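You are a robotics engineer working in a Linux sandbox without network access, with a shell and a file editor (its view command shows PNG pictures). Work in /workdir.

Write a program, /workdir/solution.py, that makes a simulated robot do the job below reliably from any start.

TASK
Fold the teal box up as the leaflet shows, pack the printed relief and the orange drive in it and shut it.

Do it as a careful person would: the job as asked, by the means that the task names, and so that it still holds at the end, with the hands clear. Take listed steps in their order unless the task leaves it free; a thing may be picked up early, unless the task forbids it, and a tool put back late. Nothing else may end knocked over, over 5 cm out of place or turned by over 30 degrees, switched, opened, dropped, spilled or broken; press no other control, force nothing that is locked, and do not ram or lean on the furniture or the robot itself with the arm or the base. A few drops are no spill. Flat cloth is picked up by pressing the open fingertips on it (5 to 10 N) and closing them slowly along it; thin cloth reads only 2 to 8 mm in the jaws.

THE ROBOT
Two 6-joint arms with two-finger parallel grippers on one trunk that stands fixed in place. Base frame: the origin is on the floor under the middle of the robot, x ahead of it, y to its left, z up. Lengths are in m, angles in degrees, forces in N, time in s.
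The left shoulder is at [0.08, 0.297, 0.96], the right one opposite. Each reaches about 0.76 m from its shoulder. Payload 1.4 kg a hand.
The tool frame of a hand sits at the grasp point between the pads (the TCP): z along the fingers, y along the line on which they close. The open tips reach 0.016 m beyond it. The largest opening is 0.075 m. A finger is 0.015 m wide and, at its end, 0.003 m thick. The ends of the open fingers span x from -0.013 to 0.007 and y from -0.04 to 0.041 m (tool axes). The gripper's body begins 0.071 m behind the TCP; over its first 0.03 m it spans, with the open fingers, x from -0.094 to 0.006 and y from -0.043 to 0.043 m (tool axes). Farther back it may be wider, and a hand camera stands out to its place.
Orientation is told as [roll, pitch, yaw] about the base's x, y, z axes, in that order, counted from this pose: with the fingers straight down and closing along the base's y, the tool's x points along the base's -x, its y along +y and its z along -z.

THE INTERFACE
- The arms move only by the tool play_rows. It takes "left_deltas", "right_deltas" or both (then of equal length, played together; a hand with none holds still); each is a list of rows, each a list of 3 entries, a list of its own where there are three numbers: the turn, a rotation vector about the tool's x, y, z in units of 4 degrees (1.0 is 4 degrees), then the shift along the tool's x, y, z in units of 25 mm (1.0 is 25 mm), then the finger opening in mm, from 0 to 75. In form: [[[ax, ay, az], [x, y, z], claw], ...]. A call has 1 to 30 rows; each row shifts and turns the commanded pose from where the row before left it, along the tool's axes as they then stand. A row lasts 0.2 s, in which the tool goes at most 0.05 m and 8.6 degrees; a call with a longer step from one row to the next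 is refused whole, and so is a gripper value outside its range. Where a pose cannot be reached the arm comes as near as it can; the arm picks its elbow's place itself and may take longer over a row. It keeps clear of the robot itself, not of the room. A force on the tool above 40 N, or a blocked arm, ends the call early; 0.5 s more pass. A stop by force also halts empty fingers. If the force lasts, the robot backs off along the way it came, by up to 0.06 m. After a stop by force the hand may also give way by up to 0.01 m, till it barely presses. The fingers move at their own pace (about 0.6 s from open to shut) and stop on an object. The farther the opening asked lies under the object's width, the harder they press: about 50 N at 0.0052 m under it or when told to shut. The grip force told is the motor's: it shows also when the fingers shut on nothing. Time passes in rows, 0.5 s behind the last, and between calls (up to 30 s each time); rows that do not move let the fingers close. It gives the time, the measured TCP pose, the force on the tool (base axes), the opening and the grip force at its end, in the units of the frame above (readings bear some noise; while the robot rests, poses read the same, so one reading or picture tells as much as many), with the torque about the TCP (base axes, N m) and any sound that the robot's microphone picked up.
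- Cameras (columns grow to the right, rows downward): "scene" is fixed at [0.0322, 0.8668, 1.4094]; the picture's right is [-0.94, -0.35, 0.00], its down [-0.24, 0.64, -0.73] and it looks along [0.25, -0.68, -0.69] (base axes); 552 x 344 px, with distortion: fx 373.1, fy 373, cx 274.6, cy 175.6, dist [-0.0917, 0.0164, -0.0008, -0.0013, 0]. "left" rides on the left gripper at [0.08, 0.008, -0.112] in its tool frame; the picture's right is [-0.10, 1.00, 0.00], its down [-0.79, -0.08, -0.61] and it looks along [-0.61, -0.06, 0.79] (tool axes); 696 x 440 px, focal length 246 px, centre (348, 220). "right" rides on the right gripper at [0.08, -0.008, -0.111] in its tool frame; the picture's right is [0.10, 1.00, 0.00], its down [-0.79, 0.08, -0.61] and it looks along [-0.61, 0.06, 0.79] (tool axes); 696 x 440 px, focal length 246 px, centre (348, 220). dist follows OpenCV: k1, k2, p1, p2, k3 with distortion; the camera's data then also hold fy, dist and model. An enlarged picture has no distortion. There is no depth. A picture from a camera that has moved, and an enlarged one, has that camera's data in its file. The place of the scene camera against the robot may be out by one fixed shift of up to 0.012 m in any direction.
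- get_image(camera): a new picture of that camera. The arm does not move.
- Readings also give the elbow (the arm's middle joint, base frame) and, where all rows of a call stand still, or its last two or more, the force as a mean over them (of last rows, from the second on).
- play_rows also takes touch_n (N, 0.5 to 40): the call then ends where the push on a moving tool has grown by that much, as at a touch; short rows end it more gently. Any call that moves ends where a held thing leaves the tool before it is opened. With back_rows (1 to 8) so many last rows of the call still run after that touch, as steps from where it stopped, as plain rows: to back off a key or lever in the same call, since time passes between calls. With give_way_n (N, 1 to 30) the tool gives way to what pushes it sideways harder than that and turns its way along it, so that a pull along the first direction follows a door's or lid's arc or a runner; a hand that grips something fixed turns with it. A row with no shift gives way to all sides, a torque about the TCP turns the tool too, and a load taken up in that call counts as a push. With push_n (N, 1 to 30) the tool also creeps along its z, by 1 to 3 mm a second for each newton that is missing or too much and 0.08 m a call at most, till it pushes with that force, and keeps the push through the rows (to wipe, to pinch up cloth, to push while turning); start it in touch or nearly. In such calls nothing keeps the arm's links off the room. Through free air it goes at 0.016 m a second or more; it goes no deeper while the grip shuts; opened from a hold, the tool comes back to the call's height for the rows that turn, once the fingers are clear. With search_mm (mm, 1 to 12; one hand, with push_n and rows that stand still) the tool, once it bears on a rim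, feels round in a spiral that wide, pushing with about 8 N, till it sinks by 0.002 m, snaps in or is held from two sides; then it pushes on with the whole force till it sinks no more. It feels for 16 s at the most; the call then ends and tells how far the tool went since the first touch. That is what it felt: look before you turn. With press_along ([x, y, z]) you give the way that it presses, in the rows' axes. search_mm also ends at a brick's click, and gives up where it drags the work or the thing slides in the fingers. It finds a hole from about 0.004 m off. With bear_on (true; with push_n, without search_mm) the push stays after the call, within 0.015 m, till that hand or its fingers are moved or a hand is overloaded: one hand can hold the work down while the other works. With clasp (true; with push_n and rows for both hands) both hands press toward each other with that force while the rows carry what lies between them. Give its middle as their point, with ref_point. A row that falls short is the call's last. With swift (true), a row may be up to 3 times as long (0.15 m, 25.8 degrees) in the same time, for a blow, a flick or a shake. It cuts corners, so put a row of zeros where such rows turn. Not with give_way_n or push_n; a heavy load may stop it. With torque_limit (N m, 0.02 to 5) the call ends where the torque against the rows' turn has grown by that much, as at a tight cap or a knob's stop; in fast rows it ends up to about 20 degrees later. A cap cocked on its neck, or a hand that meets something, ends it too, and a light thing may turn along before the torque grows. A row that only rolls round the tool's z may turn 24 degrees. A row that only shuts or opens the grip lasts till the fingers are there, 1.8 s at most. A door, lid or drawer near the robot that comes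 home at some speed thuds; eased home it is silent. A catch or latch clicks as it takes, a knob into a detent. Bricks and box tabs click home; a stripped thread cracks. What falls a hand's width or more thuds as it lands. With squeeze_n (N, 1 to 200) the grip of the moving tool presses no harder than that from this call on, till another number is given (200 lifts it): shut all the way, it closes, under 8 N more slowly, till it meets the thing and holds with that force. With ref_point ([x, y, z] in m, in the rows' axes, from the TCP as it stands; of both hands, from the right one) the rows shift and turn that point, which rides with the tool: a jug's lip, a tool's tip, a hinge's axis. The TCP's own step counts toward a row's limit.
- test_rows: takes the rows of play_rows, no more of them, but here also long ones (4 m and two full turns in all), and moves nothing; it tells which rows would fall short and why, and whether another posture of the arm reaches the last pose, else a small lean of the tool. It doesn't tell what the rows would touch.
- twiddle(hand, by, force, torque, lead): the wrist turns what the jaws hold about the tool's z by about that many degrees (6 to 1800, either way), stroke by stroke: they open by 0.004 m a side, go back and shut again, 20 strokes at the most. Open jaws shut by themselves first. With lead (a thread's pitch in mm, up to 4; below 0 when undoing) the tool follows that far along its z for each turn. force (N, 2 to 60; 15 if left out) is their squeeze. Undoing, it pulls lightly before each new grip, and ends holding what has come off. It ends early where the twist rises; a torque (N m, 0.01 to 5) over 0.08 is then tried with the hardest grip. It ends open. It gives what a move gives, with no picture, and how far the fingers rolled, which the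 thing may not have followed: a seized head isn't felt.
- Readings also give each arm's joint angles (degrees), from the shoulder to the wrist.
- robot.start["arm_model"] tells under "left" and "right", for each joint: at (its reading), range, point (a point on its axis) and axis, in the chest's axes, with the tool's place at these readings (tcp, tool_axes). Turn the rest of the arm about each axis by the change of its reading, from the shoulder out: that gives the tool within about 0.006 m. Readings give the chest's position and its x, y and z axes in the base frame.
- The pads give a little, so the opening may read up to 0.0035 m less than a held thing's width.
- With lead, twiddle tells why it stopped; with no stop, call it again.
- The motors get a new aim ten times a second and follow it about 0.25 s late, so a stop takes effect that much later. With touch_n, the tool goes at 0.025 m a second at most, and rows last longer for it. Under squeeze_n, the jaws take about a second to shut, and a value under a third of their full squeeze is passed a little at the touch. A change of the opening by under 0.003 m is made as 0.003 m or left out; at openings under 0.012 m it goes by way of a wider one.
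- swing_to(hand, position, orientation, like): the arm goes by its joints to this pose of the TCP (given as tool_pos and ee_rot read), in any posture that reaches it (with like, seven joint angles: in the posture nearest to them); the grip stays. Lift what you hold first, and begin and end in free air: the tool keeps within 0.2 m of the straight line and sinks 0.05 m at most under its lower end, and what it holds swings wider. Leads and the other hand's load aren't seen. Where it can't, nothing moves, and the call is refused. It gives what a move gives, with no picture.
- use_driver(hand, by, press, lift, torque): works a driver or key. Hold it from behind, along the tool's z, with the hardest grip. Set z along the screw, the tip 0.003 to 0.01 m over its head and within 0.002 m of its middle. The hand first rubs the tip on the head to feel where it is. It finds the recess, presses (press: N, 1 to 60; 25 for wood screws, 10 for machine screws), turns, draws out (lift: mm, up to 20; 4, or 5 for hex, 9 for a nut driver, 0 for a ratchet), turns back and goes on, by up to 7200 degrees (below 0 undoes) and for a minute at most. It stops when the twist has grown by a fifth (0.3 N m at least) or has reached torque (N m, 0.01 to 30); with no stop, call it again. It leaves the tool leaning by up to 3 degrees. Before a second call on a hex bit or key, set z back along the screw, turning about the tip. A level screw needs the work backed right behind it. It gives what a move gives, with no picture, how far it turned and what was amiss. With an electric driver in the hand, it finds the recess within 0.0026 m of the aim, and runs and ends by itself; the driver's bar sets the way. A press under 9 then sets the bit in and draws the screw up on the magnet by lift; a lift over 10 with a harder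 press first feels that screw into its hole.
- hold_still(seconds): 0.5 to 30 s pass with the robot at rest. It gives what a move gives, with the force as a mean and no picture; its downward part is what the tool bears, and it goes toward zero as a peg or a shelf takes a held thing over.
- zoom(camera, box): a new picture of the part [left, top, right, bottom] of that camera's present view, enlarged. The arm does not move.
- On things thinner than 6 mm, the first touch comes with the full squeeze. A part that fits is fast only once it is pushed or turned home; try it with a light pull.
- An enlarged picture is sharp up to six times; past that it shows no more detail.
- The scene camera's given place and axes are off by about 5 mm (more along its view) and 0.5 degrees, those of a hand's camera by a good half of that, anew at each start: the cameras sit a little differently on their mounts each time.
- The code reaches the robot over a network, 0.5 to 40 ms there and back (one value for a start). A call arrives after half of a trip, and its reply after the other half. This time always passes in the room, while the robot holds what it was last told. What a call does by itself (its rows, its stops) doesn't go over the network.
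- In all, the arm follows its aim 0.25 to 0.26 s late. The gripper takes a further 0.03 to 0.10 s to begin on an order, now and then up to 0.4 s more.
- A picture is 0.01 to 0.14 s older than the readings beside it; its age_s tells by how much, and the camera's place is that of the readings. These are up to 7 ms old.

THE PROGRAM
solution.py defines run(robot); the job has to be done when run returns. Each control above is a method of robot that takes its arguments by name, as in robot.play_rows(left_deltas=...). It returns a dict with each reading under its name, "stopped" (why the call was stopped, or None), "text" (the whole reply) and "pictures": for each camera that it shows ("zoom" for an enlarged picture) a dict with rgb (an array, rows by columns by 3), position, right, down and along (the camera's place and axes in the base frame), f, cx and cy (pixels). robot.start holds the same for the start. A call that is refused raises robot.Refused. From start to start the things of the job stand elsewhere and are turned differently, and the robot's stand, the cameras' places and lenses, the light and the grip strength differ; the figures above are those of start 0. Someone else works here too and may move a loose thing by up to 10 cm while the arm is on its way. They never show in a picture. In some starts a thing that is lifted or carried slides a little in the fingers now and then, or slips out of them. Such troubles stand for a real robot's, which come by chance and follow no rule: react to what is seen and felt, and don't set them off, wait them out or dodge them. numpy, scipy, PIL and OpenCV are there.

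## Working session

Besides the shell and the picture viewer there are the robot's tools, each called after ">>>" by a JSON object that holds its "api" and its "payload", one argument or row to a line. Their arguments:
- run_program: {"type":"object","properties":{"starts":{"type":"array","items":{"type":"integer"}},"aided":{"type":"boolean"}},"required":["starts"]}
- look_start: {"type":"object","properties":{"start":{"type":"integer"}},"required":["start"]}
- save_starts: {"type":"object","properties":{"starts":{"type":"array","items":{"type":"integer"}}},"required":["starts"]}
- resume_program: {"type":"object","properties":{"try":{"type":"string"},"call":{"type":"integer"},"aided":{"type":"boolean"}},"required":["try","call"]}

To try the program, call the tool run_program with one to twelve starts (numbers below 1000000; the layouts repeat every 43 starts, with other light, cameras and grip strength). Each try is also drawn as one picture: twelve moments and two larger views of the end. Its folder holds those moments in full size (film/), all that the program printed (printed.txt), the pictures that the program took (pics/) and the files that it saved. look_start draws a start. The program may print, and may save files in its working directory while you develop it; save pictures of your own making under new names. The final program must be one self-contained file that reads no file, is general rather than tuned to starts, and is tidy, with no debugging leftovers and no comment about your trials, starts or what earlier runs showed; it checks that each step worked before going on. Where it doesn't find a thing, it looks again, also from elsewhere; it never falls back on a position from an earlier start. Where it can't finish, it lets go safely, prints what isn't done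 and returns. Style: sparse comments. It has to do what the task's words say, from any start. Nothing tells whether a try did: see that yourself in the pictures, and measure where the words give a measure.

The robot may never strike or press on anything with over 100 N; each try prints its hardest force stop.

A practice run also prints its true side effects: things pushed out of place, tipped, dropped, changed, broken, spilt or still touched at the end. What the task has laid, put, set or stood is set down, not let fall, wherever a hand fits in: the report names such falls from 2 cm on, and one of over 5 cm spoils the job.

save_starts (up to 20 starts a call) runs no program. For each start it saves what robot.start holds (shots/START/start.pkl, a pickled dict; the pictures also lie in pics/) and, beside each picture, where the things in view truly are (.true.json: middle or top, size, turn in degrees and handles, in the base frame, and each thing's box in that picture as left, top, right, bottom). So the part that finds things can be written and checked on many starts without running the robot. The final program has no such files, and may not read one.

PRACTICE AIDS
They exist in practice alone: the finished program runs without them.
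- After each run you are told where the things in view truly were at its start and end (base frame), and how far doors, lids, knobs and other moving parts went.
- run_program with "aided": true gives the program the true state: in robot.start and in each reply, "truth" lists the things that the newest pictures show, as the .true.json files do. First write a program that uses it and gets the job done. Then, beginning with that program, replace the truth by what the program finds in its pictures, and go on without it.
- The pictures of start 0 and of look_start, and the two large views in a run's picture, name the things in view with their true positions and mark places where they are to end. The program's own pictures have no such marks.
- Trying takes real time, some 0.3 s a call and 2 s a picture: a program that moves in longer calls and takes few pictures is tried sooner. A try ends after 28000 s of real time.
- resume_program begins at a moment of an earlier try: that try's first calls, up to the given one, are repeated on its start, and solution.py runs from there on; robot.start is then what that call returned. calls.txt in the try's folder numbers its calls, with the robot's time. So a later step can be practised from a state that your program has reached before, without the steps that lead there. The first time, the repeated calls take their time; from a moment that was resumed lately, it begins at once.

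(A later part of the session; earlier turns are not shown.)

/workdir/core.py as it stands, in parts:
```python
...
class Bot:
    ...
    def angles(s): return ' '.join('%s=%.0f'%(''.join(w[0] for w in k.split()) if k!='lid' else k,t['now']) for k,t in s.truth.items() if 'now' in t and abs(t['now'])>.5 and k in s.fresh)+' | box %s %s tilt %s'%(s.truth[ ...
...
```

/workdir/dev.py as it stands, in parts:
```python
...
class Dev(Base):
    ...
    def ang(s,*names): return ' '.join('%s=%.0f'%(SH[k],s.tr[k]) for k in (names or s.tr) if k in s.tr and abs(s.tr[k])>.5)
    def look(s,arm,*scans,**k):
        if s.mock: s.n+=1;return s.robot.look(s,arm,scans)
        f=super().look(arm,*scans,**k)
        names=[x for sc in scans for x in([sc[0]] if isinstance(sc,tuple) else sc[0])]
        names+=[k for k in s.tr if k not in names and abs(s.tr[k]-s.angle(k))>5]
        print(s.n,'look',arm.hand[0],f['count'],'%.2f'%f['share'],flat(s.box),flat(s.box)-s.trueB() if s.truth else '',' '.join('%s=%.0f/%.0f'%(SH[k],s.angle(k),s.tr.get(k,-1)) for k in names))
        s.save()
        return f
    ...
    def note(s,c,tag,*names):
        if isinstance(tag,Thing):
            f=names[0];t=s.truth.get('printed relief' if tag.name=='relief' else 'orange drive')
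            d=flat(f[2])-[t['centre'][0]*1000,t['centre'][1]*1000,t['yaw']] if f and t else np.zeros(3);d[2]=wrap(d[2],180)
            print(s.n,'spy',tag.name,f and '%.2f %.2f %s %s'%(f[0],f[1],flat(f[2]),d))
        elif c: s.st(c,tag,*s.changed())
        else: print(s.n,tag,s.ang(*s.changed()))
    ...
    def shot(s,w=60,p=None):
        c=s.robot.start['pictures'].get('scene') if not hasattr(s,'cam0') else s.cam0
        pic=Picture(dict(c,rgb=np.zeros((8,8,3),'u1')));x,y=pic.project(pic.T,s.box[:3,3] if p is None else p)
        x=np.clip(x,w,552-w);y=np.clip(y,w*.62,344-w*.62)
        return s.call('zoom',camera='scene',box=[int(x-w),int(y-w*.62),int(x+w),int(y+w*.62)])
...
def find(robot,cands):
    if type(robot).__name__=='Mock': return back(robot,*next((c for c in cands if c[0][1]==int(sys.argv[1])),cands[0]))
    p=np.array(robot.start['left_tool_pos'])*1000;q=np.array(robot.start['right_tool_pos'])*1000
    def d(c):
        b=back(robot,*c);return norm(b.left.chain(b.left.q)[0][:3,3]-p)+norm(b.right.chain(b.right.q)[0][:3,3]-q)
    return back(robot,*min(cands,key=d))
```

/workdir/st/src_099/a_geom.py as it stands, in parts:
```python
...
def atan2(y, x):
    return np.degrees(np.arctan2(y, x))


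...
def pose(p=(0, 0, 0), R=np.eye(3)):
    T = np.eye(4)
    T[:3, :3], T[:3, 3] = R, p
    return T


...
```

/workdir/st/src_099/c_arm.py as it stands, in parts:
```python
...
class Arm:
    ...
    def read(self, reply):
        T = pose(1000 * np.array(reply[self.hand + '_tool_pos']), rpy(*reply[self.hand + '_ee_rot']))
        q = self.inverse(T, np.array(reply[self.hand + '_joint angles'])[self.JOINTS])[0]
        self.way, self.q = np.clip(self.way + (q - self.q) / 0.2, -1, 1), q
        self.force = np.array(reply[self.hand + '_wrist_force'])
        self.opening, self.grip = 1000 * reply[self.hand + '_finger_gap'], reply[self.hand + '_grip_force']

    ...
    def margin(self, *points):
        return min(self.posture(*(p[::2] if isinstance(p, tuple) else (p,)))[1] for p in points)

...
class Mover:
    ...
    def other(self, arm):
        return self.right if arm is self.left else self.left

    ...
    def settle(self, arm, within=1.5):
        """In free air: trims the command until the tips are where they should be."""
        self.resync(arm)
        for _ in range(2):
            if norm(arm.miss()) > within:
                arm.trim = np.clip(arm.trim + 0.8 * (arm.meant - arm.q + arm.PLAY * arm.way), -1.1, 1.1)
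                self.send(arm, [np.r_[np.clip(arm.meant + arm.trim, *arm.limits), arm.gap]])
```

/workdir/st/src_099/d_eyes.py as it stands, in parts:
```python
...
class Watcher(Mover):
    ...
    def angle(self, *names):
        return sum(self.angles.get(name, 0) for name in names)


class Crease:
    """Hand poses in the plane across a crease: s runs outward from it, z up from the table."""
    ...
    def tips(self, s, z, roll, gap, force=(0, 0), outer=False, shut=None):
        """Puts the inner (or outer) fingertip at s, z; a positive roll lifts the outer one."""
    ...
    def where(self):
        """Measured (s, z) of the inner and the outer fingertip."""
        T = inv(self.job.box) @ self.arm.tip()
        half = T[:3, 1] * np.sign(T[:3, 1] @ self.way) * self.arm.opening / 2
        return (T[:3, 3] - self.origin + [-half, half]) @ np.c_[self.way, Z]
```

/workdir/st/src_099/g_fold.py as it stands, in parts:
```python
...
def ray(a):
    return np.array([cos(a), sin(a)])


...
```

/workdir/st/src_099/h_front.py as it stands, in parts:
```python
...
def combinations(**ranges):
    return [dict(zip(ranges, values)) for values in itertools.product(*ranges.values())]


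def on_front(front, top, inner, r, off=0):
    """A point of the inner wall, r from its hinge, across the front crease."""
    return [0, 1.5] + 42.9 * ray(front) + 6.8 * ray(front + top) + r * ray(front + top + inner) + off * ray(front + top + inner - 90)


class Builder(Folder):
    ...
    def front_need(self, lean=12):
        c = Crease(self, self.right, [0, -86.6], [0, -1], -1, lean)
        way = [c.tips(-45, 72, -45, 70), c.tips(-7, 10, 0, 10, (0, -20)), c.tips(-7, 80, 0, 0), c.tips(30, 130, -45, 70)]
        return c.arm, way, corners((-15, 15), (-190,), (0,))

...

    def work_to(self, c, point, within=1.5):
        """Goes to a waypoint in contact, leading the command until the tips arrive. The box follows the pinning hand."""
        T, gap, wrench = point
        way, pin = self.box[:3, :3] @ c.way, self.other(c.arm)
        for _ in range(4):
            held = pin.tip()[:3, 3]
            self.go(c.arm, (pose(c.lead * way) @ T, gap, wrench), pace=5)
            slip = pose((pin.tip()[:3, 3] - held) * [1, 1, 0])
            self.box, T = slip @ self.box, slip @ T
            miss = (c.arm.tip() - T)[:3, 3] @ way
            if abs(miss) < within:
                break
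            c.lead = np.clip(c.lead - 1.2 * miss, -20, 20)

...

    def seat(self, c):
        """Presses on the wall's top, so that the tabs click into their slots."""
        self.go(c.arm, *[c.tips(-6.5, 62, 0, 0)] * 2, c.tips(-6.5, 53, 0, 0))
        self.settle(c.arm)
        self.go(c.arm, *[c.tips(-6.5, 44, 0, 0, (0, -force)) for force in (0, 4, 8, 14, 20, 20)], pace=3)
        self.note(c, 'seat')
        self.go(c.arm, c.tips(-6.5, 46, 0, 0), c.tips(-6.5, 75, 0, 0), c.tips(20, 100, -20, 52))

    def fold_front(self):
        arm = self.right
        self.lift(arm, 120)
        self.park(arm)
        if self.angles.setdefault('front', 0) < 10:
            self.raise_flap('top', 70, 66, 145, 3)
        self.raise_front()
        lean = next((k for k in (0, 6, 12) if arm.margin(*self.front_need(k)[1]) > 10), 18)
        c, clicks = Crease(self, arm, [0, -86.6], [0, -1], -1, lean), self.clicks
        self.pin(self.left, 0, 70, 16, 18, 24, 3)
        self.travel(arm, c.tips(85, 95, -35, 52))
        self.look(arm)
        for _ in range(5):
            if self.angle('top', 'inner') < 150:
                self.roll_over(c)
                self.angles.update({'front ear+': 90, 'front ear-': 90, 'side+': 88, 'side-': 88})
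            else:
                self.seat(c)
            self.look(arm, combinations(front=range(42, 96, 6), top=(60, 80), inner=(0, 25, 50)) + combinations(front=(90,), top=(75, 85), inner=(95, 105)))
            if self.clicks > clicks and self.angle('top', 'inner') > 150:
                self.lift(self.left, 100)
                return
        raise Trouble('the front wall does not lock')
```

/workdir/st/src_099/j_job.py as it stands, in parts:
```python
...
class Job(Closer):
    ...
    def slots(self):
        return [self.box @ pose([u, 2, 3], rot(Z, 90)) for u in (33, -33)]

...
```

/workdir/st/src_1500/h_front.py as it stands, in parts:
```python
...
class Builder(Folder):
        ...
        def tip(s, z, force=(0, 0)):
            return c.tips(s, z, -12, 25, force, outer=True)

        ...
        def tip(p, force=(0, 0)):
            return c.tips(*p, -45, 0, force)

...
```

```bash
cd /workdir; cat src/e_things.py; cat chk.sh mall.sh; cat mock2.py
```

```text
from d_eyes import *


class Handler(Watcher):
    """Finds, shifts and carries the things to pack."""

    def __init__(self, robot):
        super().__init__(robot)
        self.things = [Thing('relief', (118, 52, 20)), Thing('drive', (95, 52, 18))]

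    def note(self, *words):
        pass

    def lift(self, arm, height, gap=None):
        self.go(arm, aim(arm.goal, gap), raised(arm.goal, max(TABLE + height - arm.goal[2, 3], 1)))

    def lookouts(self):
        spots = ((330, -210, 0, 0), (400, -130, 22, -35), (390, -260, 22, 35), (290, -60, -6, 0), (290, -340, -6, 0),
                 (370, 60, 15, 0), (470, -200, 30, 0))
        return [self.facing(self.right, np.array([x, y, TABLE + 200]), lean, turn) for x, y, lean, turn in spots]

    def spy(self, thing, pic, eye, share=0.9):
        """Looks for the thing in one picture; true if it was seen clearly."""
        x, y = Ground.GRID[..., 0], Ground.GRID[..., 1]
        found = thing.find(pic, eye, (x > self.ground.edge) & (y > self.ground.end) & (x < 820) & (self.ground.field > -30))
        if found and (found[1] > share or thing.pose is None):
            thing.pose = found[2]
        self.note(None, thing, found)
        return bool(found) and found[1] > share and norm((found[2] - eye)[:3, 3]) < 520

    def search(self, things):
        arm, missing = self.right, list(things)
        self.lift(arm, 150, 75)
        for T in self.lookouts():
            if missing:
                self.travel(arm, T, 75)
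                pic = self.picture(arm)
                missing = [thing for thing in missing if not self.spy(thing, pic, arm.eye())]
        for thing in missing:
            if thing.pose is None:
                raise Trouble('the %s is not to be seen' % thing.name)

    def survey(self):
        """Maps the table and finds the things on it."""
        for T in self.lookouts()[:2]:
            self.travel(self.right, T, 75)
            self.picture(self.right)
        views, self.views = [(pic, arm.eye(q)) for pic, arm, q in self.views], []
        self.ground = Ground(views, self.box)
        self.search([thing for thing in self.things if not any(self.spy(thing, *view) for view in views[:-3:-1])])

    def locate(self, thing):
        """Takes a close look at the thing, and searches for it if it has gone."""
        arm = self.right
        for attempt in range(3):
            p = thing.pose[:3, 3]
            out = unit((p - arm.pivots[0]) * [1, 1, 0])
            views = [self.facing(arm, p - back * out + 130 * Z, lean, 25 * attempt)
                     for back, lean in ((0, 0), (-30, -8), (40, 12), (90, 25), (140, 35), (200, 40))]
            self.lift(arm, 110, 75)
            self.travel(arm, next((T for T in views if arm.margin(T) > 5), views[-1]), 75)
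            if self.spy(thing, self.picture(arm), arm.eye(), 0.75):
                return
            thing.pose = None
            self.search([thing])
        raise Trouble('the %s is not to be made out' % thing.name)

    def card(self, B=None):
        return apply(self.box if B is None else B, CARD.place(CARD.frames(self.angles), slice(None, None, 3)))

    def others(self, thing):
        return np.vstack([apply(other.pose, other.points) for other in self.things if other is not thing])

    def fits(self, thing, T, gap):
        """Whether the right hand has room at this pose."""
        arm, card = self.right, self.card()
        near = np.vstack([self.others(thing), card[card[:, 2] > TABLE + 8]])
        hand = apply(T, np.vstack(arm.shape(gap) + [[80, 0, -128]]))
        return arm.clearance(T, gap, near) > 2 and self.ground.room(hand) > 8 and hand[-1, 2] > TABLE + 45

    def grip(self, P, lean):
        return P @ pose([4 * sin(lean), 0, 6.5 + 4 * sin(lean)], rpy(0, -lean, 0))

    def grips(self, P, lean):
        """The reachable ones of the two ways to hold a thing across its width."""
        options = [self.grip(P @ pose(R=rot(Z, turn)), lean) for turn in (0, 180)]
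        return [T for T in options if self.right.margin(T, raised(T, 65), T @ pose(-60 * Z)) > 7]

    def carry(self, thing, targets, leans, height):
        """Brings the thing to the first target that can be reached. None if there is none."""
        picks = [(lean, T, gap) for gap in (75, 63) for lean in leans for T in self.grips(thing.pose, lean) if self.fits(thing, T, gap)]
        plan = next(((*pick, G) for Q in targets for pick in picks for G in self.grips(Q, pick[0]) if self.fits(thing, G, 52)), None)
        if plan is None:
            return None
        lean, T, gap, G = plan
        if self.take(thing, T, gap, lean):
            self.bring(G, lean, height)
            thing.pose = G @ inv(self.grip(np.eye(4), lean))
            self.put(G)
        return True

    def take(self, thing, T, gap, lean):
        arm, before = self.right, thing.pose
        self.travel(arm, raised(T @ pose(-60 * Z), 35), 75)
        self.go(arm, T @ pose(-60 * Z))
        if not self.spy(thing, self.picture(arm), arm.eye(), 0.55):
            return False
        dx, dy, yaw = flat(thing.pose) - flat(before)
        if np.hypot(dx, dy) > 20 or abs(wrap(yaw, 180)) > 15:
            return False
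        T = pose(thing.pose[:3, 3], rot(Z, wrap(yaw, 180))) @ pose(-before[:3, 3]) @ T
        self.go(arm, aim(T @ pose(-32 * Z), gap))
        self.settle(arm)
        self.go(arm, T, T, pace=7)
        if arm.miss()[2] < 6:
            self.go(arm, aim(T, 55), *[aim(T, 40)] * 5, squeeze_n=40)
            if 45 < arm.opening < 56:
                self.held = T, lean
                return True
        self.go(arm, *[aim(T, gap)] * 3, T @ pose(-60 * Z))
        return False

    def bring(self, G, lean, height):
        """Carries the held thing level and low to above G."""
        arm, tilt = self.right, rpy(0, -lean, 0)
        self.go(arm, raised(arm.goal, max(G[2, 3] + height - arm.goal[2, 3], 1)), pace=15)
        way = [pose([*P[:2, 3], G[2, 3] + height], rot(Z, atan2(-P[0, 1], P[1, 1])) @ tilt) for P in self.route(arm, raised(G, height))]
        self.go(arm, *way, pace=25)
        self.settle(arm)
        if not 45 < arm.opening < 56:
            raise Trouble('a thing slipped from the fingers')

    def put(self, G):
        arm = self.right
        self.go(arm, raised(G, 12), pace=10)
        if arm.miss()[2] > 9:
            raise Trouble('a thing met something on its way down')
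        self.go(arm, raised(G, -3), raised(G, -3), pace=4)
        self.held = None
        self.go(arm, *[aim(raised(G, -1), 58)] * 4, raised(G, 25), pace=8)
        self.go(arm, raised(G, 70), aim(raised(G, 100), 75))

    def slide(self, arm, path, gap, press):
        """Presses on something with the fingertips and takes it along. Gives the move that they made."""
        T, G = path[0], path[-1]
        self.travel(arm, raised(T, 75), gap)
        self.go(arm, raised(T, 10))
        self.settle(arm, 3)
        self.go(arm, raised(T, -3), aim(T, gap, -press * Z), pace=4)
        before, lead = arm.tip(), np.zeros(3)

        def toward(P, way):
            return aim(P, gap, 0.33 * press * way / max(norm(way), 3) - press * Z)

        def short():
            return (G - T - arm.tip() + before)[:3, 3] * [1, 1, 0]

        self.go(arm, toward(T, (path[1] - T)[:3, 3]), *[toward(B, (B - A)[:3, 3]) for A, B in zip(path, path[1:])])
        for _ in range(3):
            if norm(short()) > 4:
                lead += 0.7 * short()
                self.go(arm, toward(pose(lead) @ G, short()))
        move, G = arm.tip() @ inv(before), pose(-short()) @ G
        self.go(arm, aim(G, gap, -press * Z), G, raised(G, 110))
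        return move

    def pull(self, thing, targets):
        """Slides a thing that can't be gripped where it lies."""
        arm, P = self.right, thing.pose

        def swept(Q):
            return min(thing.distance(pose(p, P[:3, :3]), self.others(thing)) for p in np.linspace(P, Q, 12)[2:, :3, 3])

        for Q in sorted(targets[:40], key=lambda Q: swept(Q) < 3)[:4]:
            for lean, turn in ((0, 0), (20, 0), (32, 90), (32, -90), (45, 90), (45, -90), (56, 90), (56, -90)):
                T = self.facing(arm, P[:3, 3] + (thing.size[2] + 2 * sin(lean)) * Z, lean, turn)
                steps = np.linspace(0, 1, int(norm((Q - P)[:3, 3]) / 12) + 2)
                path = [self.facing(arm, T[:3, 3] + t * (Q - P)[:3, 3], lean, turn) for t in steps]
                if arm.margin(*[aim(K, 0, -7 * Z) for K in (T, path[-1])], raised(T, 75)) > 6 and self.fits(thing, T, 0):
                    self.slide(arm, path, 0, 7)
                    thing.pose = pose(Q[:3, 3], P[:3, :3])
                    return
        raise Trouble('the %s is out of reach' % thing.name)

    def in_way(self, thing, P, boxes, spare=0):
        """Whether a thing at P would hinder the box on its way through these poses, or the work at the last."""
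        u, v, _ = np.abs(apply(inv(boxes[-1]), apply(P, thing.points))).T - spare
        if 'inner' not in self.angles and ((u < 138) & (v < 200) | (u < 55) & (v < 238)).any():
            return True
        gaps = [thing.distance(P, self.card(B)) for B in boxes]
        return min(gaps) < (spare or min(gaps[0], 3) - 4)

    def shelves(self, thing, boxes):
        """Free places on the table from which the thing can be packed, the handiest first."""
        places = sorted(corners(range(310, 520, 20), range(-400, -40, 20), (90, 50, 130)),
                        key=lambda p: norm((p - [400, -190, 90]) * [1, 1, 0.7]))
        found, others = [], self.others(thing)
        for Q in (planar(*p) for p in places):
            P = apply(Q, thing.corners)
            if (min(self.ground.room(P) - 15, self.ground.support(P), thing.distance(Q, others) - 18) > 12
                    and not self.in_way(thing, Q, boxes, 12) and self.grips(Q, 30)):
                found.append(Q)
            if len(found) == 25:
                break
        return found

    def shift_aside(self, thing, boxes):
        targets = self.shelves(thing, boxes)
        if not targets:
            raise Trouble('there is no room for the %s' % thing.name)
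        if not self.carry(thing, targets, (10, 0, 20, 30, 38), 58 if self.angles else 36):
            self.pull(thing, targets)
        self.locate(thing)

    def clear(self, boxes):
        for thing in sorted(self.things, key=lambda thing: thing.pose[0, 3]):
            if self.in_way(thing, thing.pose, boxes):
                self.park(self.left)
                self.locate(thing)
                for _ in range(4):
                    if self.in_way(thing, thing.pose, boxes):
                        self.shift_aside(thing, boxes)
python3 mock2.py ${1:-13} $2 2>&1| grep -E "Error|Refused|^time|Trouble|Stopped|line [0-9]+, in|not done" | tail -8
for s in ${@:-$(seq 0 31)}; do echo $s; done | OMP_NUM_THREADS=1 OPENBLAS_NUM_THREADS=1 xargs -P2 -I{} sh -c 'timeout 250 python3 mock2.py {} > mk/{}.txt 2>&1'
for s in ${@:-$(seq 0 31)}; do echo "$s: drag $(grep -c '>> drag' mk/$s.txt) take $(grep -c '>> take' mk/$s.txt) pull $(grep -c '>> pull' mk/$s.txt) $(grep -E 'Error|Trouble|Not done' mk/$s.txt | sort -u | cut -c1-60| tr '\n' '|') $(grep '^time' mk/$s.txt | sed 's/np.int64//g; s/[(),:{}'"'"']//g' | cut -c1-230)"; done
from dev import *
import runpy
cur=[]
class Mock:
    class Refused(Exception): pass
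    def __init__(s,st):
        s.start=pickle.load(open(f'/workdir/shots/{st}/start.pkl','rb'));T={}
        for c in ('scene','left','right'):
            for t in json.load(open(f'/workdir/shots/{st}/pics/000_{c}.true.json'))['things']: T[t['name']]=t
        s.start['truth']=list(T.values());s.A={h:Arm(s.start,h) for h in('left','right')};s.q={h:s.A[h].q for h in s.A};s.g={h:75 for h in s.A};s.t=0;s.pics=0
    def sync(s,b):
        for a in b.arms: s.q[a.hand]=a.sent.copy();s.g[a.hand]=a.gap
    def reply(s):
        r=dict(stopped=None,text='',clock=s.t,pictures={})
        for h,a in s.A.items():
            q=s.q[h]
            if cur and getattr(cur[0],h).wrench.any(): q=getattr(cur[0],h).meant
            T=a.chain(q)[0]
            r.update({h+'_tool_pos':T[:3,3]/1000,h+'_ee_rot':Rotation.from_matrix(T[:3,:3]@np.diag([-1,1,-1])).as_euler('xyz',degrees=True),h+'_joint angles':np.insert(q,2,0),h+'_wrist_force':[0,0,0],h+'_torque':[0,0,0],h+'_finger_gap':s.g[h]/1000,h+'_grip_force':0})
        return r
    def play_rows(s,**k):
        for h,a in s.A.items():
            T=a.chain(s.q[h])[0]
            for w,d,g in k.get(h+'_deltas',[]):
                if norm(w)*4>8.6 or norm(d)>2: raise s.Refused('step')
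                T=T@shift(np.r_[np.array(d)*25,np.array(w)*4]);s.g[h]=g;s.q[h]=a.inverse(T,s.q[h])[0];s.t+=.2
        s.t+=.5;return s.reply()
    def hold_still(s,seconds): s.t+=seconds;return s.reply()
    def get_image(s,camera): s.pics+=1;return dict(pictures={camera:s.start['pictures'][camera]})
    def zoom(s,camera,box): return dict(pictures={'zoom':s.start['pictures'][camera]})
    def look(s,b,arm,scans):
        s.pics+=1;f0=b.angle('front')
        for sc in scans:
            if isinstance(sc,tuple): b.angles[sc[0]]=min(max(b.angle(sc[0])*1.5+(90 if 'ear' in sc[0] else 25),sc[1]),sc[2],67 if sc[0]=='lid' else 61 if sc[0]=='flap' else 78 if sc[0]=='top' else 90)
            elif len(sc)>1: b.angles.update({k:np.percentile([o[k] for o in sc],55) for k in sc[0]})
            else: b.angles.update(sc[0])
            if not isinstance(sc,tuple):
                if 'inner' in sc[0]: b.angles.update(front=90,top=85,inner=95);b.clicks+=1
                elif 'front' in sc[0]: b.angles['front']=min(f0+20,55)
                if 'back' in sc[0] and len(sc)>40: b.angles.update(back=89,lid=91)
        return dict(count=100,share=1,sd={k:1 for k in NM.values()})
def fake(m):
    from t8 import P
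    T={t['name']:t for t in m.start['truth']};st=int(sys.argv[1])
    def find_box(s): s.box=P(T['teal box']);return [(s.left.bent(),s.sight(s.left,0))]
    def spy(s,thing,pic,eye,share=0):
        if thing.pose is None: thing.pose=P(T['printed relief' if thing.name=='relief' else 'orange drive'])
        return True
    def find(t,*a): return (1,1,t.pose) if a[2][tuple(np.int32((t.pose[:2,3]-Ground.CORNER)/5))] else None
    init=Ground.__init__
    def ground(g,views,box):
        sc=Picture(m.start['pictures']['scene']);init(g,[(sc,sc.T)],box);g.edge=min(g.edge,apply(box,np.vstack(CARD.outlines()))[:,0].min()-5);g.end=min(-350,min(T[k]['centre'][1]*1000-80 for k in('printed relief','orange drive')))
        g.field=np.where(Ground.GRID[...,0]<480,np.maximum(g.field,480-Ground.GRID[...,0]),g.field)
    slide=Dev.slide
    def sl(s,arm,path,*a): slide(s,arm,path,*a);return path[-1]@inv(path[0])
    rd=Arm.read
    def read(a,r):
        rd(a,r)
        if a.hand=='right' and abs(a.opening-40)<.01: a.opening=50
    Dev.find_box=find_box;Dev.spy=spy;Thing.find=find;Ground.__init__=ground;Dev.slide=sl;Dev.adjust=lambda s,a,v,b:b;Arm.read=read
    pic=Picture(m.start['pictures']['left']);Dev.picture=lambda s,*a:s.views.append((pic,s.left,s.left.q)) or pic
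if __name__=='__main__':
    m=Mock(int(sys.argv[1]));fake(m);lo={};cm=Arm.command;cl=Dev.call
    def call(s,*a,**k): cur[:]=[s];return cl(s,*a,**k)
    def command(a,T,gap,W):
        try: c=cm(a,T,gap,W)
        except Stopped:
            print('UNREACH',[f.name for f in __import__('traceback').extract_stack()[-6:-1]],T[:3,3],T[:3,2]*10,a.meant,a.joints(T,a.meant)[0]);raise
        if cur:
            s=cur[0];fn=next((f.name for f in __import__('traceback').extract_stack()[::-1] if f.name not in('command','go','travel','resync','<listcomp>')),'')
            def put(k,v): lo[fn+k]=min(lo.get(fn+k,(999,)),(int(v),s.n,a.hand[0],*np.int32(T[:3,3]).tolist()))
            d=apart(s);w=a.chain(c[:6])[1][3:,0].min();mg=min(*(c[:6]-a.limits[0]),*(a.limits[1]-c[:6]));miss=a.joints(T,a.meant)[1]
            if d<25: put(' apart',d)
            if w<229: put(' wrist',w)
            if mg<.5: put(' limit j%d'%np.minimum(c[:6]-a.limits[0],a.limits[1]-c[:6]).argmin(),-miss)
            elif miss>1: put(' miss',-miss)
        return c
    Arm.command=command;Dev.call=call;t0=time.time()
    try: runpy.run_path(sys.argv[2] if len(sys.argv)>2 else 'solution.py')['run'](m)
    finally: print('time %.0f pics %d cpu %.0f'%(m.t,m.pics,time.time()-t0),lo)
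```

```bash
cd /workdir; sed -n '/roll_over/,$p' runs/099_start13/printed.txt | head -60; echo ------; sed -n '/raise_front/,/crease_lid/p' runs/099_start5/printed.txt | head -50
```

```text
358 >> roll_over t=590
363 up in [-47.2  76.3] out [ 2.3 25.9] F [-2.1 -5.   0.4] gap 70.7 2 fe-=102 fro=84 top=66 fe+=101
366 151.06171218994865 in [-30.4  65. ] out [ 1.6 27.3] F [-0.3 -0.8 -1.2] gap 49.4 1 s-=78 fe-=96 top=64 s+=79 fe+=96
368 170 in [-32.5  51.7] out [ 4.6 23.8] F [-0.6 -0.6  1.7] gap 46.4 0 s-=84 fe-=101 top=80 inn=6 s+=84 fe+=100
372 185 in [-31.9  39.9] out [ 6.1 18.7] F [-0.3 -2.4  6.7] gap 43.5 0 s-=91 fe-=97 fro=82 top=93 inn=14 s+=91 fe+=95
376 200 in [-35.4  37.1] out [ 1.2 18.9] F [ 0.1 -1.4  8.7] gap 40.9 2 fro=84 inn=16 fe+=89
377 215 in [-30.9  32.6] out [ 0.6 18.8] F [-1.8 -5.8 11.9] gap 34.4 14 top=82 inn=40
378 230 in [-28.7  14.1] out [0.2 5.1] F [-3.  -1.1  3.8] gap 30.2 3 fe-=90 fro=88 top=98 inn=49
380 STOP stopped in row 1 (right hand): the held thing left the tool; the commanded pose is now the measured one
383 245 in [-20.8   8.9] out [1.6 3.2] F [0.4 1.7 1.8] gap 23.2 8 top=96 inn=63
385 258 in [-18.9   9.2] out [2.7 4.6] F [0.7 2.4 1. ] gap 22.0 32 inn=64
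389 270 in [-16.5   8.5] out [4.7 3.9] F [0.6 0.3 2.4] gap 21.7 29 top=92 inn=68
390 clamp in [-15.6  13.6] out [ 4.8 11.6] F [-0.8 -1.4  2.8] gap 20.5 33 bac=2 top=90 inn=72
392 look r 185 0.60 [401.7 139.4  -3.2] [-5.3 -2.6 -0.2] fro=58/58 top=63/79 inn=52/36
392 >> roll_over t=624
399 up in [-46.   84.4] out [ 1.5 32.6] F [ 0.2 -2.4 -0.3] gap 70.3 0 s-=88 fro=82 top=77 inn=35 s+=88
402 192.81708775084286 in [-34.   45.7] out [ 1.9 31.6] F [-0.4 -2.5 -0.3] gap 38.6 1 fro=84
406 170 in [-32.2  43.3] out [ 5.3 17.1] F [-1.9 -2.6 -0.2] gap 45.8 1 s-=89 fe-=98 fro=72 fe+=96
408 185 in [-35.   34.9] out [ 2.3 14.4] F [ 0.6 -1.   6.1] gap 42.6 8 s-=92 fro=78 top=65 inn=58 fe+=89
409 STOP stopped in row 2 (right hand): the held thing left the tool; the commanded pose is now the measured one
410 STOP stopped in row 1 (right hand): the held thing left the tool; the commanded pose is now the measured one
411 200 in [-34.5  31.7] out [ 1.7 14.4] F [-1.  -2.2 10.2] gap 40.1 5 fro=80 top=60 inn=66
413 STOP stopped in row 1 (right hand): the held thing left the tool; the commanded pose is now the measured one
416 215 in [-32.8  27.2] out [ 0.3 13.3] F [-0.2  2.2  6. ] gap 35.9 6 fro=86 top=57 inn=74
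417 STOP stopped in row 2 (right hand): the held thing left the tool; the commanded pose is now the measured one
418 230 in [-28.5  21.9] out [-0.5 12.3] F [-0.9  0.4  5.9] gap 29.6 5 fro=90 inn=83
419 STOP stopped in row 1 (right hand): the held thing left the tool; the commanded pose is now the measured one
422 245 in [-20.5   9.6] out [0.7 4.4] F [0.8 1.8 0.9] gap 21.9 7 s-=90 fe-=90 fro=88 top=91 inn=70
425 258 in [-16.1  10. ] out [2.9 6. ] F [1.6 1.3 1. ] gap 19.4 29 top=86 inn=78
426 270 in [-13.    9.2] out [5.4 5.4] F [-0.7 -0.1  2.8] gap 18.8 31 inn=80
427 clamp in [-11.2  12.4] out [ 6.8 11. ] F [-1.  -1.4  2.9] gap 18.1 31 top=83 inn=82
429 look r 206 0.62 [401.7 132.6  -2.5] [-6.3 -3.4 -0.5] fro=59/58 top=63/74 inn=52/42
429 >> roll_over t=663
434 up in [-44.3  91. ] out [ 1.9 38.7] F [-1.4 -0.9 -0.2] gap 69.9 0 s-=88 fe-=87 bac=3 fro=65 top=72 inn=41 fe+=87
438 193.54032392728556 in [-40.9  50.3] out [-3.5 34.7] F [-0.6 -0.6 -0.2] gap 40.5 0 bac=1 fro=70
440 170 in [-35.6  46.9] out [ 2.1 19.6] F [ 0.2 -1.6  0.8] gap 46.5 0 fe-=92 fro=59 fe+=91
441 185 in [-35.6  44.3] out [ 1.9 21.8] F [-1.  -0.7  6.3] gap 43.7 1 s-=90 top=74 inn=45 s+=90
445 200 in [-35.7  43.9] out [-0.1 23.6] F [0.8 2.  6.7] gap 41.0 3 top=71 inn=48
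449 215 in [-34.   44.1] out [-2.1 26.9] F [-0.3  2.5  6.2] gap 36.3 4 top=69 inn=51
453 230 in [-34.1  42.7] out [-5.5 29.1] F [-0.5  0.   6.4] gap 31.7 14 fro=65 top=46 inn=77 fe+=93
457 245 in [-35.3  40.5] out [-10.7  31.4] F [-0.8  1.4  7.6] gap 26.2 28 s-=92 fe-=96 fro=74 top=9 inn=115 s+=92
461 258 in [-34.7  40.1] out [-11.1  32.8] F [-0.8  0.3  7.4] gap 24.7 30 fro=77 top=-2 inn=125 fe+=89
465 270 in [-33.5  40. ] out [-10.8  32.9] F [0.5 2.  8. ] gap 23.8 30 top=-5 inn=128
466 clamp in [-36.1  38.5] out [-13.1  34.1] F [-0.2  1.4  7.6] gap 23.4 31 fro=81 top=-1 inn=126 s+=89
468 look r 190 0.63 [402.7 147.8  -1.8] [-5.3 -3.2 -0.8] fro=57/57 top=61/36 inn=50/74
468 >> roll_over t=701
474 up in [-45.2  87.7] out [ 1.6 35.8] F [ 1.9  0.2 -0.4] gap 69.9 1 s-=87 fe-=88 bac=3 fro=73 top=36 inn=74 s+=87
478 189.23544519228807 in [-38.6  53.1] out [-1.9 36. ] F [ 0.  -2.1 -1.1] gap 40.5 1 fro=75
480 170 in [-34.4  46. ] out [ 3.2 18.7] F [-0.5 -1.6  0.9] gap 46.4 0 fro=58 top=39 fe+=86
483 185 in [-33.9  30.8] out [4.1 9.8] F [-0.8 -0.2  2.4] gap 43.5 0 s-=90 fro=56 top=41 inn=83 s+=90 fe+=88
484 STOP stopped in row 2 (right hand): the held thing left the tool; the commanded pose is now the measured one
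485 200 in [-34.3  29.5] out [ 1.2 12.1] F [-2.8 -1.7  6. ] gap 39.5 8 fro=59 top=25 inn=99
489 215 in [-30.6  29. ] out [ 3.2 13. ] F [0.7 2.1 6. ] gap 37.4 14 fro=62 top=7 inn=115
493 230 in [-31.9  28.1] out [ 1.4 13.8] F [1.3 1.5 2.6] gap 36.3 34 fe-=98 fro=65 top=-3 inn=124 fe+=98
497 245 in [-32.8  30.8] out [ 1.6 19.3] F [-0.4 -0.5  2.1] gap 36.3 33 s-=92 fe-=104 bac=2 fro=68 s+=92 fe+=104
501 258 in [-35.  34.] out [-0.2 23.9] F [-0.8  0.4  3.5] gap 36.3 33 
505 270 in [-34.1  32. ] out [ 0.8 22.1] F [0.  0.5 3.1] gap 36.3 33 fro=71
506 clamp in [-38.8  41.6] out [-2.8 35.4] F [-0.3 -0.5  6.1] gap 36.5 35 bac=6
508 look r 195 0.64 [402.4 146.6  -0.6] [-5.6 -3.4 -0.6] fro=58/57 top=51/18 inn=42/74
508 >> roll_over t=741
------
290 >> raise_front t=505
297 sq in [-24.9   1.4] out [46.8  0.2] F [ 1.2 -2.2 21.1] gap 71.7 5 fe-=86 top=88
298 roll in [-25.3   2.5] out [31.2 31.8] F [ 0.8 -2.3 21.7] gap 63.6 0 fro=47
302 look l 277 0.73 [373.3 144.3  -1.3] [-21.7  -2.7  -0.3] fro=28/23 top=79/81 fe+=94/88
308 sq in [-27.1   2.3] out [39.5  1.9] F [ 1.  -0.4 21.2] gap 66.6 12 fro=27 top=81
309 roll in [-31.    2.7] out [14.  25.9] F [ 1.7 -2.4 20.4] gap 50.7 0 fe-=94 fro=80 top=76
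313 look l 253 0.76 [373.5 145.3  -1.3] [-21.5  -1.7  -0.3] fro=44/42 top=79/76 fe+=93/88
319 sq in [-34.3   2.4] out [25.8  1.1] F [ 0.9  0.6 21.2] gap 60.2 2 fe-=86 fro=56
320 roll in [-38.    2.2] out [ 6.  22.8] F [ 1.8 -5.9 21.8] gap 48.6 13 fe-=119 fro=93 top=71 fe+=156
324 look l 263 0.87 [373.6 145.9  -1.4] [-21.4  -2.1  -0.4] fro=54/53 top=75/71
329 look r 150 0.83 [375.7 149.1  -1.4] [-19.3   1.1  -0.4] 
329 >> roll_over t=569
332 up in [-47.7  77.8] out [ 2.  27.5] F [ 0.1 -4.1  0.1] gap 70.7 2 s-=84 fe-=101 fro=89 fe+=93
335 152.78370458689676 in [-29.8  64.8] out [ 2.6 29. ] F [ 0.8 -0.8 -0.6] gap 48.3 2 fe-=90 fro=84
337 170 in [-32.5  48.4] out [ 4.1 21.9] F [-0.2 -1.4  2.5] gap 45.2 1 s-=88 fe-=92 fro=82 top=90 fe+=96
341 185 in [-36.   40.5] out [ 3.8 18.3] F [ 0.8 -1.6  4.3] gap 45.6 0 s-=90 top=93 inn=16 s+=91
342 STOP stopped in row 2 (right hand): the held thing left the tool; the commanded pose is now the measured one
345 200 in [-34.3  30.4] out [ 0.6 13.6] F [-0.2  1.6  4.2] gap 38.8 1 fe-=89 fro=85 top=87 inn=40 fe+=93
349 215 in [-31.6  16.1] out [0.7 2.6] F [1.  2.4 3. ] gap 35.0 1 fro=88 top=98 inn=44 fe+=90
350 230 in [-25.7  12.5] out [0.4 3.7] F [1.1 1.1 2.3] gap 27.5 2 inn=54
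351 245 in [-22.8  10.5] out [0.4 5. ] F [-1.5 -2.1  2. ] gap 23.8 17 inn=60
355 258 in [-17.7   9.3] out [1.3 5.4] F [0.3 0.  0.9] gap 19.4 31 top=85 inn=79
359 270 in [-16.3   9.4] out [2.  5.6] F [0.3 1.2 1.7] gap 18.7 31 top=83 inn=83
360 clamp in [-13.5   9.6] out [4.2 8.2] F [-0.5  0.   2. ] gap 17.7 30 top=81 inn=85
362 look r 175 0.64 [375.4 148.8  -0.4] [-21.6   1.8  -0.4] fro=88/88 top=75/81 inn=95/86
362 >> seat t=604
366 seat in [-7.8 49.4] out [-7.8 49.4] F [ 0.1  0.1 23.1] gap 0.0 29 fro=63 top=71 inn=48
368 look r 185 0.63 [374.5 148.5  -0.3] [-22.5   1.5  -0.3] fro=54/54 top=64/71 inn=53/48
368 >> roll_over t=612
376 up in [-47.1  79.5] out [ 1.7 29.4] F [ 1.1 -2.  -0.9] gap 70.0 1 s-=86 fro=85 inn=45 s+=89
379 195.0669221772908 in [-34.9  41. ] out [ 1.6 29.1] F [-0.1 -2.   0.2] gap 38.4 1 
383 170 in [-33.1  41.4] out [ 4.7 15.9] F [-1.3 -2.2  1.3] gap 45.6 0 s-=88 fro=76 top=69
384 185 in [-34.3  34. ] out [ 4.3 13.1] F [0.7 0.  2.8] gap 43.9 1 s-=90 fro=78 top=66 inn=58
385 200 in [-33.2  26.3] out [4.8 9. ] F [1.  1.4 3.6] gap 41.8 1 fro=82 top=61 inn=73
386 215 in [-29.3  13.9] out [3.4 1.6] F [ 0.  -0.4  5. ] gap 35.0 0 fro=87 top=81 inn=64
387 230 in [-27.4  10.1] out [1.6 1.4] F [ 0.2 -1.9  3.6] gap 30.3 1 top=88 inn=63
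388 245 in [-21.5   6.2] out [1.2 1.8] F [-0.9 -2.5  4.9] gap 23.1 7 fro=88 top=91 inn=69
390 258 in [-15.9   3.3] out [1.3 1. ] F [-1.1 -2.4  1.7] gap 17.3 29 top=78 inn=89
392 270 in [-11.7   4. ] out [2.7 1.8] F [4.  3.4 1.6] gap 14.6 33 top=73 inn=99
393 clamp in [-6.3  3.7] out [2.5 3.7] F [-1.3 -1.8  3.2] gap 8.8 33 inn=109
394 SOUND click, click
395 look r 178 0.63 [376.4 150.5   0.3] [-21.6   2.5   0.3] fro=89/89 top=75/83 inn=95/96
396 >> crease_lid t=644
```

```bash
cd /workdir; sed -n '/raise_front/,$p' runs/099_start10/printed.txt | head -48; ls st | tr '\n' ' '; grep -n "tuck_ears" -A40 runs/099_start13/printed.txt | grep -v " sq \| roll in" | head -40
```

```text
384 >> raise_front t=693
391 sq in [-22.6   1.1] out [43.9 -0.4] F [ 0.3 -0.5 20.9] gap 66.5 4 inn=5 top=84 fe+=81 s+=83
392 roll in [-25.4   4. ] out [28.  31.1] F [-0.8 -0.4 23.5] gap 59.9 0 top=82 fro=42
396 look l 267 0.88 [386.5 156.8 -12. ] [ 3.5 -1.2  0. ] fro=16/19 top=84/74
402 sq in [-23.5   2.3] out [43.5  1.3] F [-0.3  0.3 21.6] gap 67.1 6 top=74 fro=20
403 roll in [-25.3   3.8] out [24.7 29.7] F [-0.1 -0.7 21.9] gap 56.4 0 fro=60 fe+=83
407 look l 309 0.84 [386.5 156.4 -12. ] [ 3.5 -1.6 -0. ] fro=35/31 top=74/74
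413 sq in [-28.5   2.2] out [37.2  1.1] F [ 0.4 -0.5 21.2] gap 65.7 5 fro=34 fe+=81
414 roll in [-32.7   3.9] out [ 7.3 24.5] F [ 0.8 -0.6 24.1] gap 44.9 0 top=62 fro=91 fe-=104 fe+=104 s+=81
418 look l 275 0.87 [386.9 156.2 -12. ] [ 3.9 -0.8 -0. ] fro=53/52 top=64/62
425 look r 165 0.78 [386.1 159.  -12.2] [ 3.1  2.  -0.2] 
425 >> roll_over t=756
428 up in [-45.6  76.1] out [ 3.8 26.7] F [-1.7 -5.   1.3] gap 69.9 1 fro=86 fe-=96 fe+=97
432 141.4007548834303 in [-25.4  79.2] out [ 3.  35.2] F [ 0.3 -2.3 -0.1] gap 52.4 0 top=60
435 170 in [-33.1  51.2] out [ 4.5 23.8] F [-1.1 -3.   2.7] gap 46.6 0 inn=8 top=83 fro=83 fe-=90 fe+=90 s-=87 s+=87
439 185 in [-34.3  40.2] out [ 3.8 18.8] F [-0.3 -1.9  4.6] gap 43.7 1 inn=16 top=93 s-=90 s+=90
440 200 in [-32.6  35.1] out [ 2.8 18.3] F [-0.7 -1.   7.3] gap 39.2 1 inn=31 top=88
441 STOP stopped in row 2 (right hand): the held thing left the tool; the commanded pose is now the measured one
445 215 in [-31.5  15.9] out [0.1 2.8] F [1.1 2.7 3.8] gap 34.2 1 inn=45 top=98 fro=88
446 230 in [-27.1  11.6] out [0.  2.6] F [-0.1 -0.9  1.1] gap 28.6 3 inn=54
450 245 in [-22.5  10.4] out [0.3 4.7] F [0.7 2.1 1.4] gap 23.5 14 inn=61
453 258 in [-18.    9.9] out [2.4 5.5] F [-0.5  1.6  1.3] gap 20.9 32 inn=72 top=89
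454 270 in [-14.8   9.8] out [5.  5.7] F [0.4 1.3 1.9] gap 20.2 33 inn=75 top=88
455 clamp in [-12.2  12.2] out [ 6.3 10.7] F [-0.7 -1.5  1.9] gap 18.6 30 inn=81 top=84
457 look r 235 0.87 [386.9 151.7 -11.3] [ 3.9  0.7 -0.3] fro=53/52 top=84/72 inn=28/42 fe+=90/84
457 >> roll_over t=790
464 up in [-46.8  84.9] out [ 1.1 33.8] F [ 0.8 -1.  -0.6] gap 70.1 1 inn=41 top=67 fro=84 s-=85 s+=85 bac=3
468 189.94390934987015 in [-36.9  50.8] out [ 1.  34.1] F [ 0.4  0.  -0.6] gap 41.4 0 
472 170 in [-33.   45.9] out [ 3.9 20.3] F [-0.2 -1.6  2.1] gap 44.9 1 fro=74 fe-=92 fe+=98
473 185 in [-34.4  35.1] out [ 3.3 14.3] F [ 0.1 -0.2  2.9] gap 43.1 1 inn=53 top=70 fro=78 fe-=90 fe+=89 s-=90 s+=90
477 200 in [-35.1  30.6] out [ 1.1 12.4] F [0.8 2.7 3.9] gap 40.5 1 inn=64 top=64 fro=80
478 STOP stopped in row 2 (right hand): the held thing left the tool; the commanded pose is now the measured one
482 215 in [-25.4  10.9] out [6.4 0.5] F [-0.9 -2.8  4.2] gap 33.5 2 inn=62 top=84 fro=87
486 230 in [-29.8   9.3] out [-3.3  0.4] F [1.  1.4 1.1] gap 28.0 1 inn=64 top=90
487 STOP stopped in row 2 (right hand): the held thing left the tool; the commanded pose is now the measured one
488 245 in [-19.3   5.9] out [2.5 0.9] F [0.7 0.6 1.3] gap 22.4 2 inn=74 top=88
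491 258 in [-17.2  10.2] out [1.7 6.5] F [-0.7 -0.9  1.7] gap 19.3 31 inn=82 top=83 bac=2
493 270 in [-12.4   9.6] out [5.5 5.9] F [2.  1.4 0.9] gap 18.3 30 inn=86 top=80
494 clamp in [-11.6  13.3] out [ 5.9 11.9] F [-0.6 -0.3  1.8] gap 17.6 31 inn=88 bac=4
496 look r 227 0.89 [389.7 143.  -10.9] [2.7 2.  0.1] fro=54/53 top=85/69 inn=28/46
496 >> roll_over t=832
502 up in [-44.3  94.1] out [ 1.3 41.6] F [ 0.9  0.8 -1.1] gap 69.6 1 inn=44 top=66 fro=63 fe-=86 fe+=85 s-=85 s+=85
506 191.05435247684898 in [-40.9  54.5] out [-4.  37.6] F [ 0.1 -0.8 -0.5] gap 40.6 1 fro=72 fe+=91
508 170 in [-34.7  50.8] out [ 2.7 23.6] F [-0.6 -0.5  0.7] gap 46.2 0 fro=60 fe+=93
510 185 in [-35.2  45.7] out [ 1.7 22.6] F [1.7 2.2 3.8] gap 43.5 2 inn=51 top=69 fe-=88 s-=90 s+=90
514 200 in [-34.6  44.7] out [ 0.9 24.1] F [0.3 4.  7.5] gap 41.0 2 
518 215 in [-33.4  44.5] out [-1.7 27.3] F [-1.   1.8  6.8] gap 36.1 4 inn=55 top=66
522 230 in [-33.2  43.2] out [-4.2 29.5] F [-0.9 -1.   6.2] gap 32.1 11 inn=79 top=44 fro=65 fe-=91
cal13.pkl drag13.pkl e_fold_old.py front66.py full.py lid80.py once.py pin13.pkl pin13b.pkl side13.pkl side13b.pkl side13c.pkl src_099 src_1500 tuck81.py wing13.pkl x091.py 64:164 >> tuck_ears t=266
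65-174 ear 0 s-=87 be-=-10 fe-=-10 s+=85 be+=154
66-177 look l 146 0.87 [392.8 130.1  -3.4] [-6.2 -1.9 -0.4] be+=90/89 be-=0/-10 fe-=0/-10 fe+=0/-12
67-182 ear 0 s-=81 be-=157 be+=89
68-185 look l 182 0.92 [392.4 130.2  -3.2] [-6.6 -1.8 -0.2] be-=91/91 fe-=0/-10 fe+=0/-12
69-195 ear 8 be-=91 s+=90 fe+=140
70-198 look r 111 0.77 [397.6 127.2  -3. ] [-5.4 -4.8 -0. ] fe+=80/80 fe-=0/-10
71-202 ear 0 s-=90 fe-=149 s+=86 fe+=79
72-205 look r 162 0.81 [397.3 127.4  -3.2] [-5.7 -4.6 -0.2] fe-=87/85 s-=80/87
73-206 >> build_front t=354
74-211 spy relief 0.92 1.00 [ 398. -170.  171.] [-5. -2.  0.]
75-211 spy drive None
76-213 spy drive None
77-215 spy drive 0.77 1.00 [ 528. -244.  114.] [-10.  -5.   0.]
78-217 >> raise_flap top t=370
79-220 look l 207 0.73 [397.1 129.3  -3.5] [-5.9 -2.7 -0.5] top=2/0
82-228 look l 196 0.72 [398.6 130.6  -3.4] [-4.4 -4.4 -0.4] top=5/5
85-238 look l 223 0.78 [398.7 137.   -3.3] [-5.3 -4.  -0.3] top=7/7
88-249 look l 203 0.77 [401.8 142.3  -3.8] [-3.2 -4.7 -0.8] top=9/8
91-258 look l 231 0.78 [401.  143.2  -3.9] [-5.  -3.8  0.1] top=12/12
93-265 STOP stopped in row 10 (left hand): the held thing left the tool; the commanded pose is now the measured one
95-270 look l 215 0.80 [402.7 146.   -3.7] [-5.3 -4.  -0.7] top=14/13
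98-279 look l 225 0.79 [402.9 145.6  -3.8] [-5.1 -4.4 -0.8] top=22/20
101-288 look l 217 0.75 [403.2 145.6  -3.8] [-4.8 -4.4 -0.8] top=28/26
104-299 look l 222 0.78 [401.6 146.9  -3.9] [-6.4 -3.1 -0.9] top=37/33
```

```bash
cd /workdir; python3 - <<'E'
import re
p='src/h_front.py';s=open(p).read()
a=s.index("    def work_to(");b=s.index("    def seat(")
s=s[:a]+'''    def work_to(self, c, *how, within=1.5, **more):
        """Takes the tips to a place on the box, leading the command until they arrive. The box follows the pinning hand."""
        way, pin = self.box[:3, :3] @ c.way, self.other(c.arm)
        for _ in range(4):
            self.go(c.arm, c.tips(how[0] + c.lead, *how[1:], outer=True, **more), pace=5)
            self.box, self.pinned = pose((pin.tip()[:3, 3] - self.pinned) * [1, 1, 0]) @ self.box, pin.tip()[:3, 3]
            miss = c.where()[1, 0] - how[0]
            if abs(miss) < within:
                break
            c.lead = np.clip(c.lead - 1.2 * miss, -20, 20)

    def roll_over(self, c, r=31):
        """The outer finger stands the wall up, the inner one brings the inner wall down over the ears."""
        arm, front, curl = c.arm, self.angle('front'), self.angle('top', 'inner')

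        def foot(front, height):
            return [0, 1.5] + height * ray(front) + 1.5 * ray(front - 90)

        def astride(front, height, slope):
            bend = min(slope - front, 90)
            span = foot(front, height) - on_front(front, bend, slope - front - bend, r, 1.5)
            return *foot(front, height), min(atan2(span[1], span[0]), 0), norm(span)

        c.lead, self.pinned, start = 0, self.other(arm).tip()[:3, 3], foot(front, 26) + [5, -5]
        roll, gap = (-45, 70) if curl > 90 else (-55, 75)
        self.go(arm, c.tips(*(start + 85 * ray(90 + roll)), roll, gap, outer=True), c.tips(*(start + 14 * ray(90 + roll)), roll, gap, outer=True))
        self.settle(arm, 2.5)
        self.go(arm, c.tips(*start, roll, gap, outer=True),
                *[c.tips(*foot(a, 26), roll, gap, (a - front) / 7 * ray(a + 90), outer=True) for a in np.linspace(front, 80, 4)], pace=6, squeeze_n=35)
        self.work_to(c, *foot(86, 26), roll, gap, (-5, 0))
        self.note(c, 'up')
        for height, slope, force in ((26, min(78 + curl, 175), (-5, 0)), (24, 170, (-2, -3)), (20, 185, (0, -6)), (16, 200, (0, -7)),
                                     (13, 215, (-1, -7)), (8, 228, (-1, -6))):
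            if slope >= min(78 + curl, 175):
                self.work_to(c, *astride(86, height, slope), force)
                self.note(c, slope)

    def clamp(self, c):
        """Closes the jaws low down on both walls. Rolling the hand lifts the tabs over the floor toward their slots."""
        arm = c.arm

        def low(roll, gap, shut=None, press=2):
            return c.tips(1.5 + c.lead, 3.5, roll, gap, (0, -press), outer=True, shut=shut)

        self.work_to(c, 1.5, 3, 0, 31, (0, -5), within=2.5)
        self.note(c, 'low')
        self.go(arm, *[low(0, gap, gap - 2) for gap in (27, 23, 19, 15, 12, 10)], *[low(0, 10, 0)] * 3, squeeze_n=55)
        self.note(c, 'clamp')
        for _ in range(4):
            if arm.opening > 11.5:
                self.go(arm, *[low(roll, arm.opening, 0) for roll in (-4, -8, -12, -12)])
                self.note(c, 'lift')
            if arm.opening > 11.5:
                gap = arm.opening + 3.5
                self.go(arm, *[low(roll, gap, None, 5) for roll in (-12, -12, -6, 0, 1, 1)], *[low(0, gap - 5, 0)] * 5)
                self.note(c, 'again')
        c.lead = 0
        self.go(arm, c.tips(-8, 4, 0, arm.opening), *[c.tips(-18, 6, 0, 30)] * 3, c.tips(-18, 70, 0, 30), c.tips(20, 100, -20, 52))

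'''+s[b:]
s=s.replace("""                self.roll_over(c)
""","""                self.roll_over(c)
                self.clamp(c)
""")
open(p,'w').write(s)
E
cat > solution.py <<'E'
import sys; sys.path.insert(0,'/workdir')
from dev import *
def run(robot):
    b=find(robot,[((99,13),358),((99,10),425),((99,5),329)])
    arm=b.right
    lean = next((k for k in (0, 6, 12) if arm.margin(*b.front_need(k)[1]) > 10), 18)
    c=Crease(b, arm, [0, -86.6], [0, -1], -1, lean);print('lean',lean)
    b.roll_over(c);b.shot();b.clamp(c)
    b.angles.update({'front ear+': 90, 'front ear-': 90, 'side+': 88, 'side-': 88})
    b.look(arm, combinations(front=range(42, 96, 6), top=(60, 80), inner=(0, 25, 50)) + combinations(front=(90,), top=(75, 85), inner=(95, 105)))
    print(b.ang())
E
for s in 13 10 5; do sh chk.sh $s; done
```

```text
time 17 pics 1 cpu 0 {}
time 17 pics 1 cpu 0 {}
time 17 pics 1 cpu 0 {}
```

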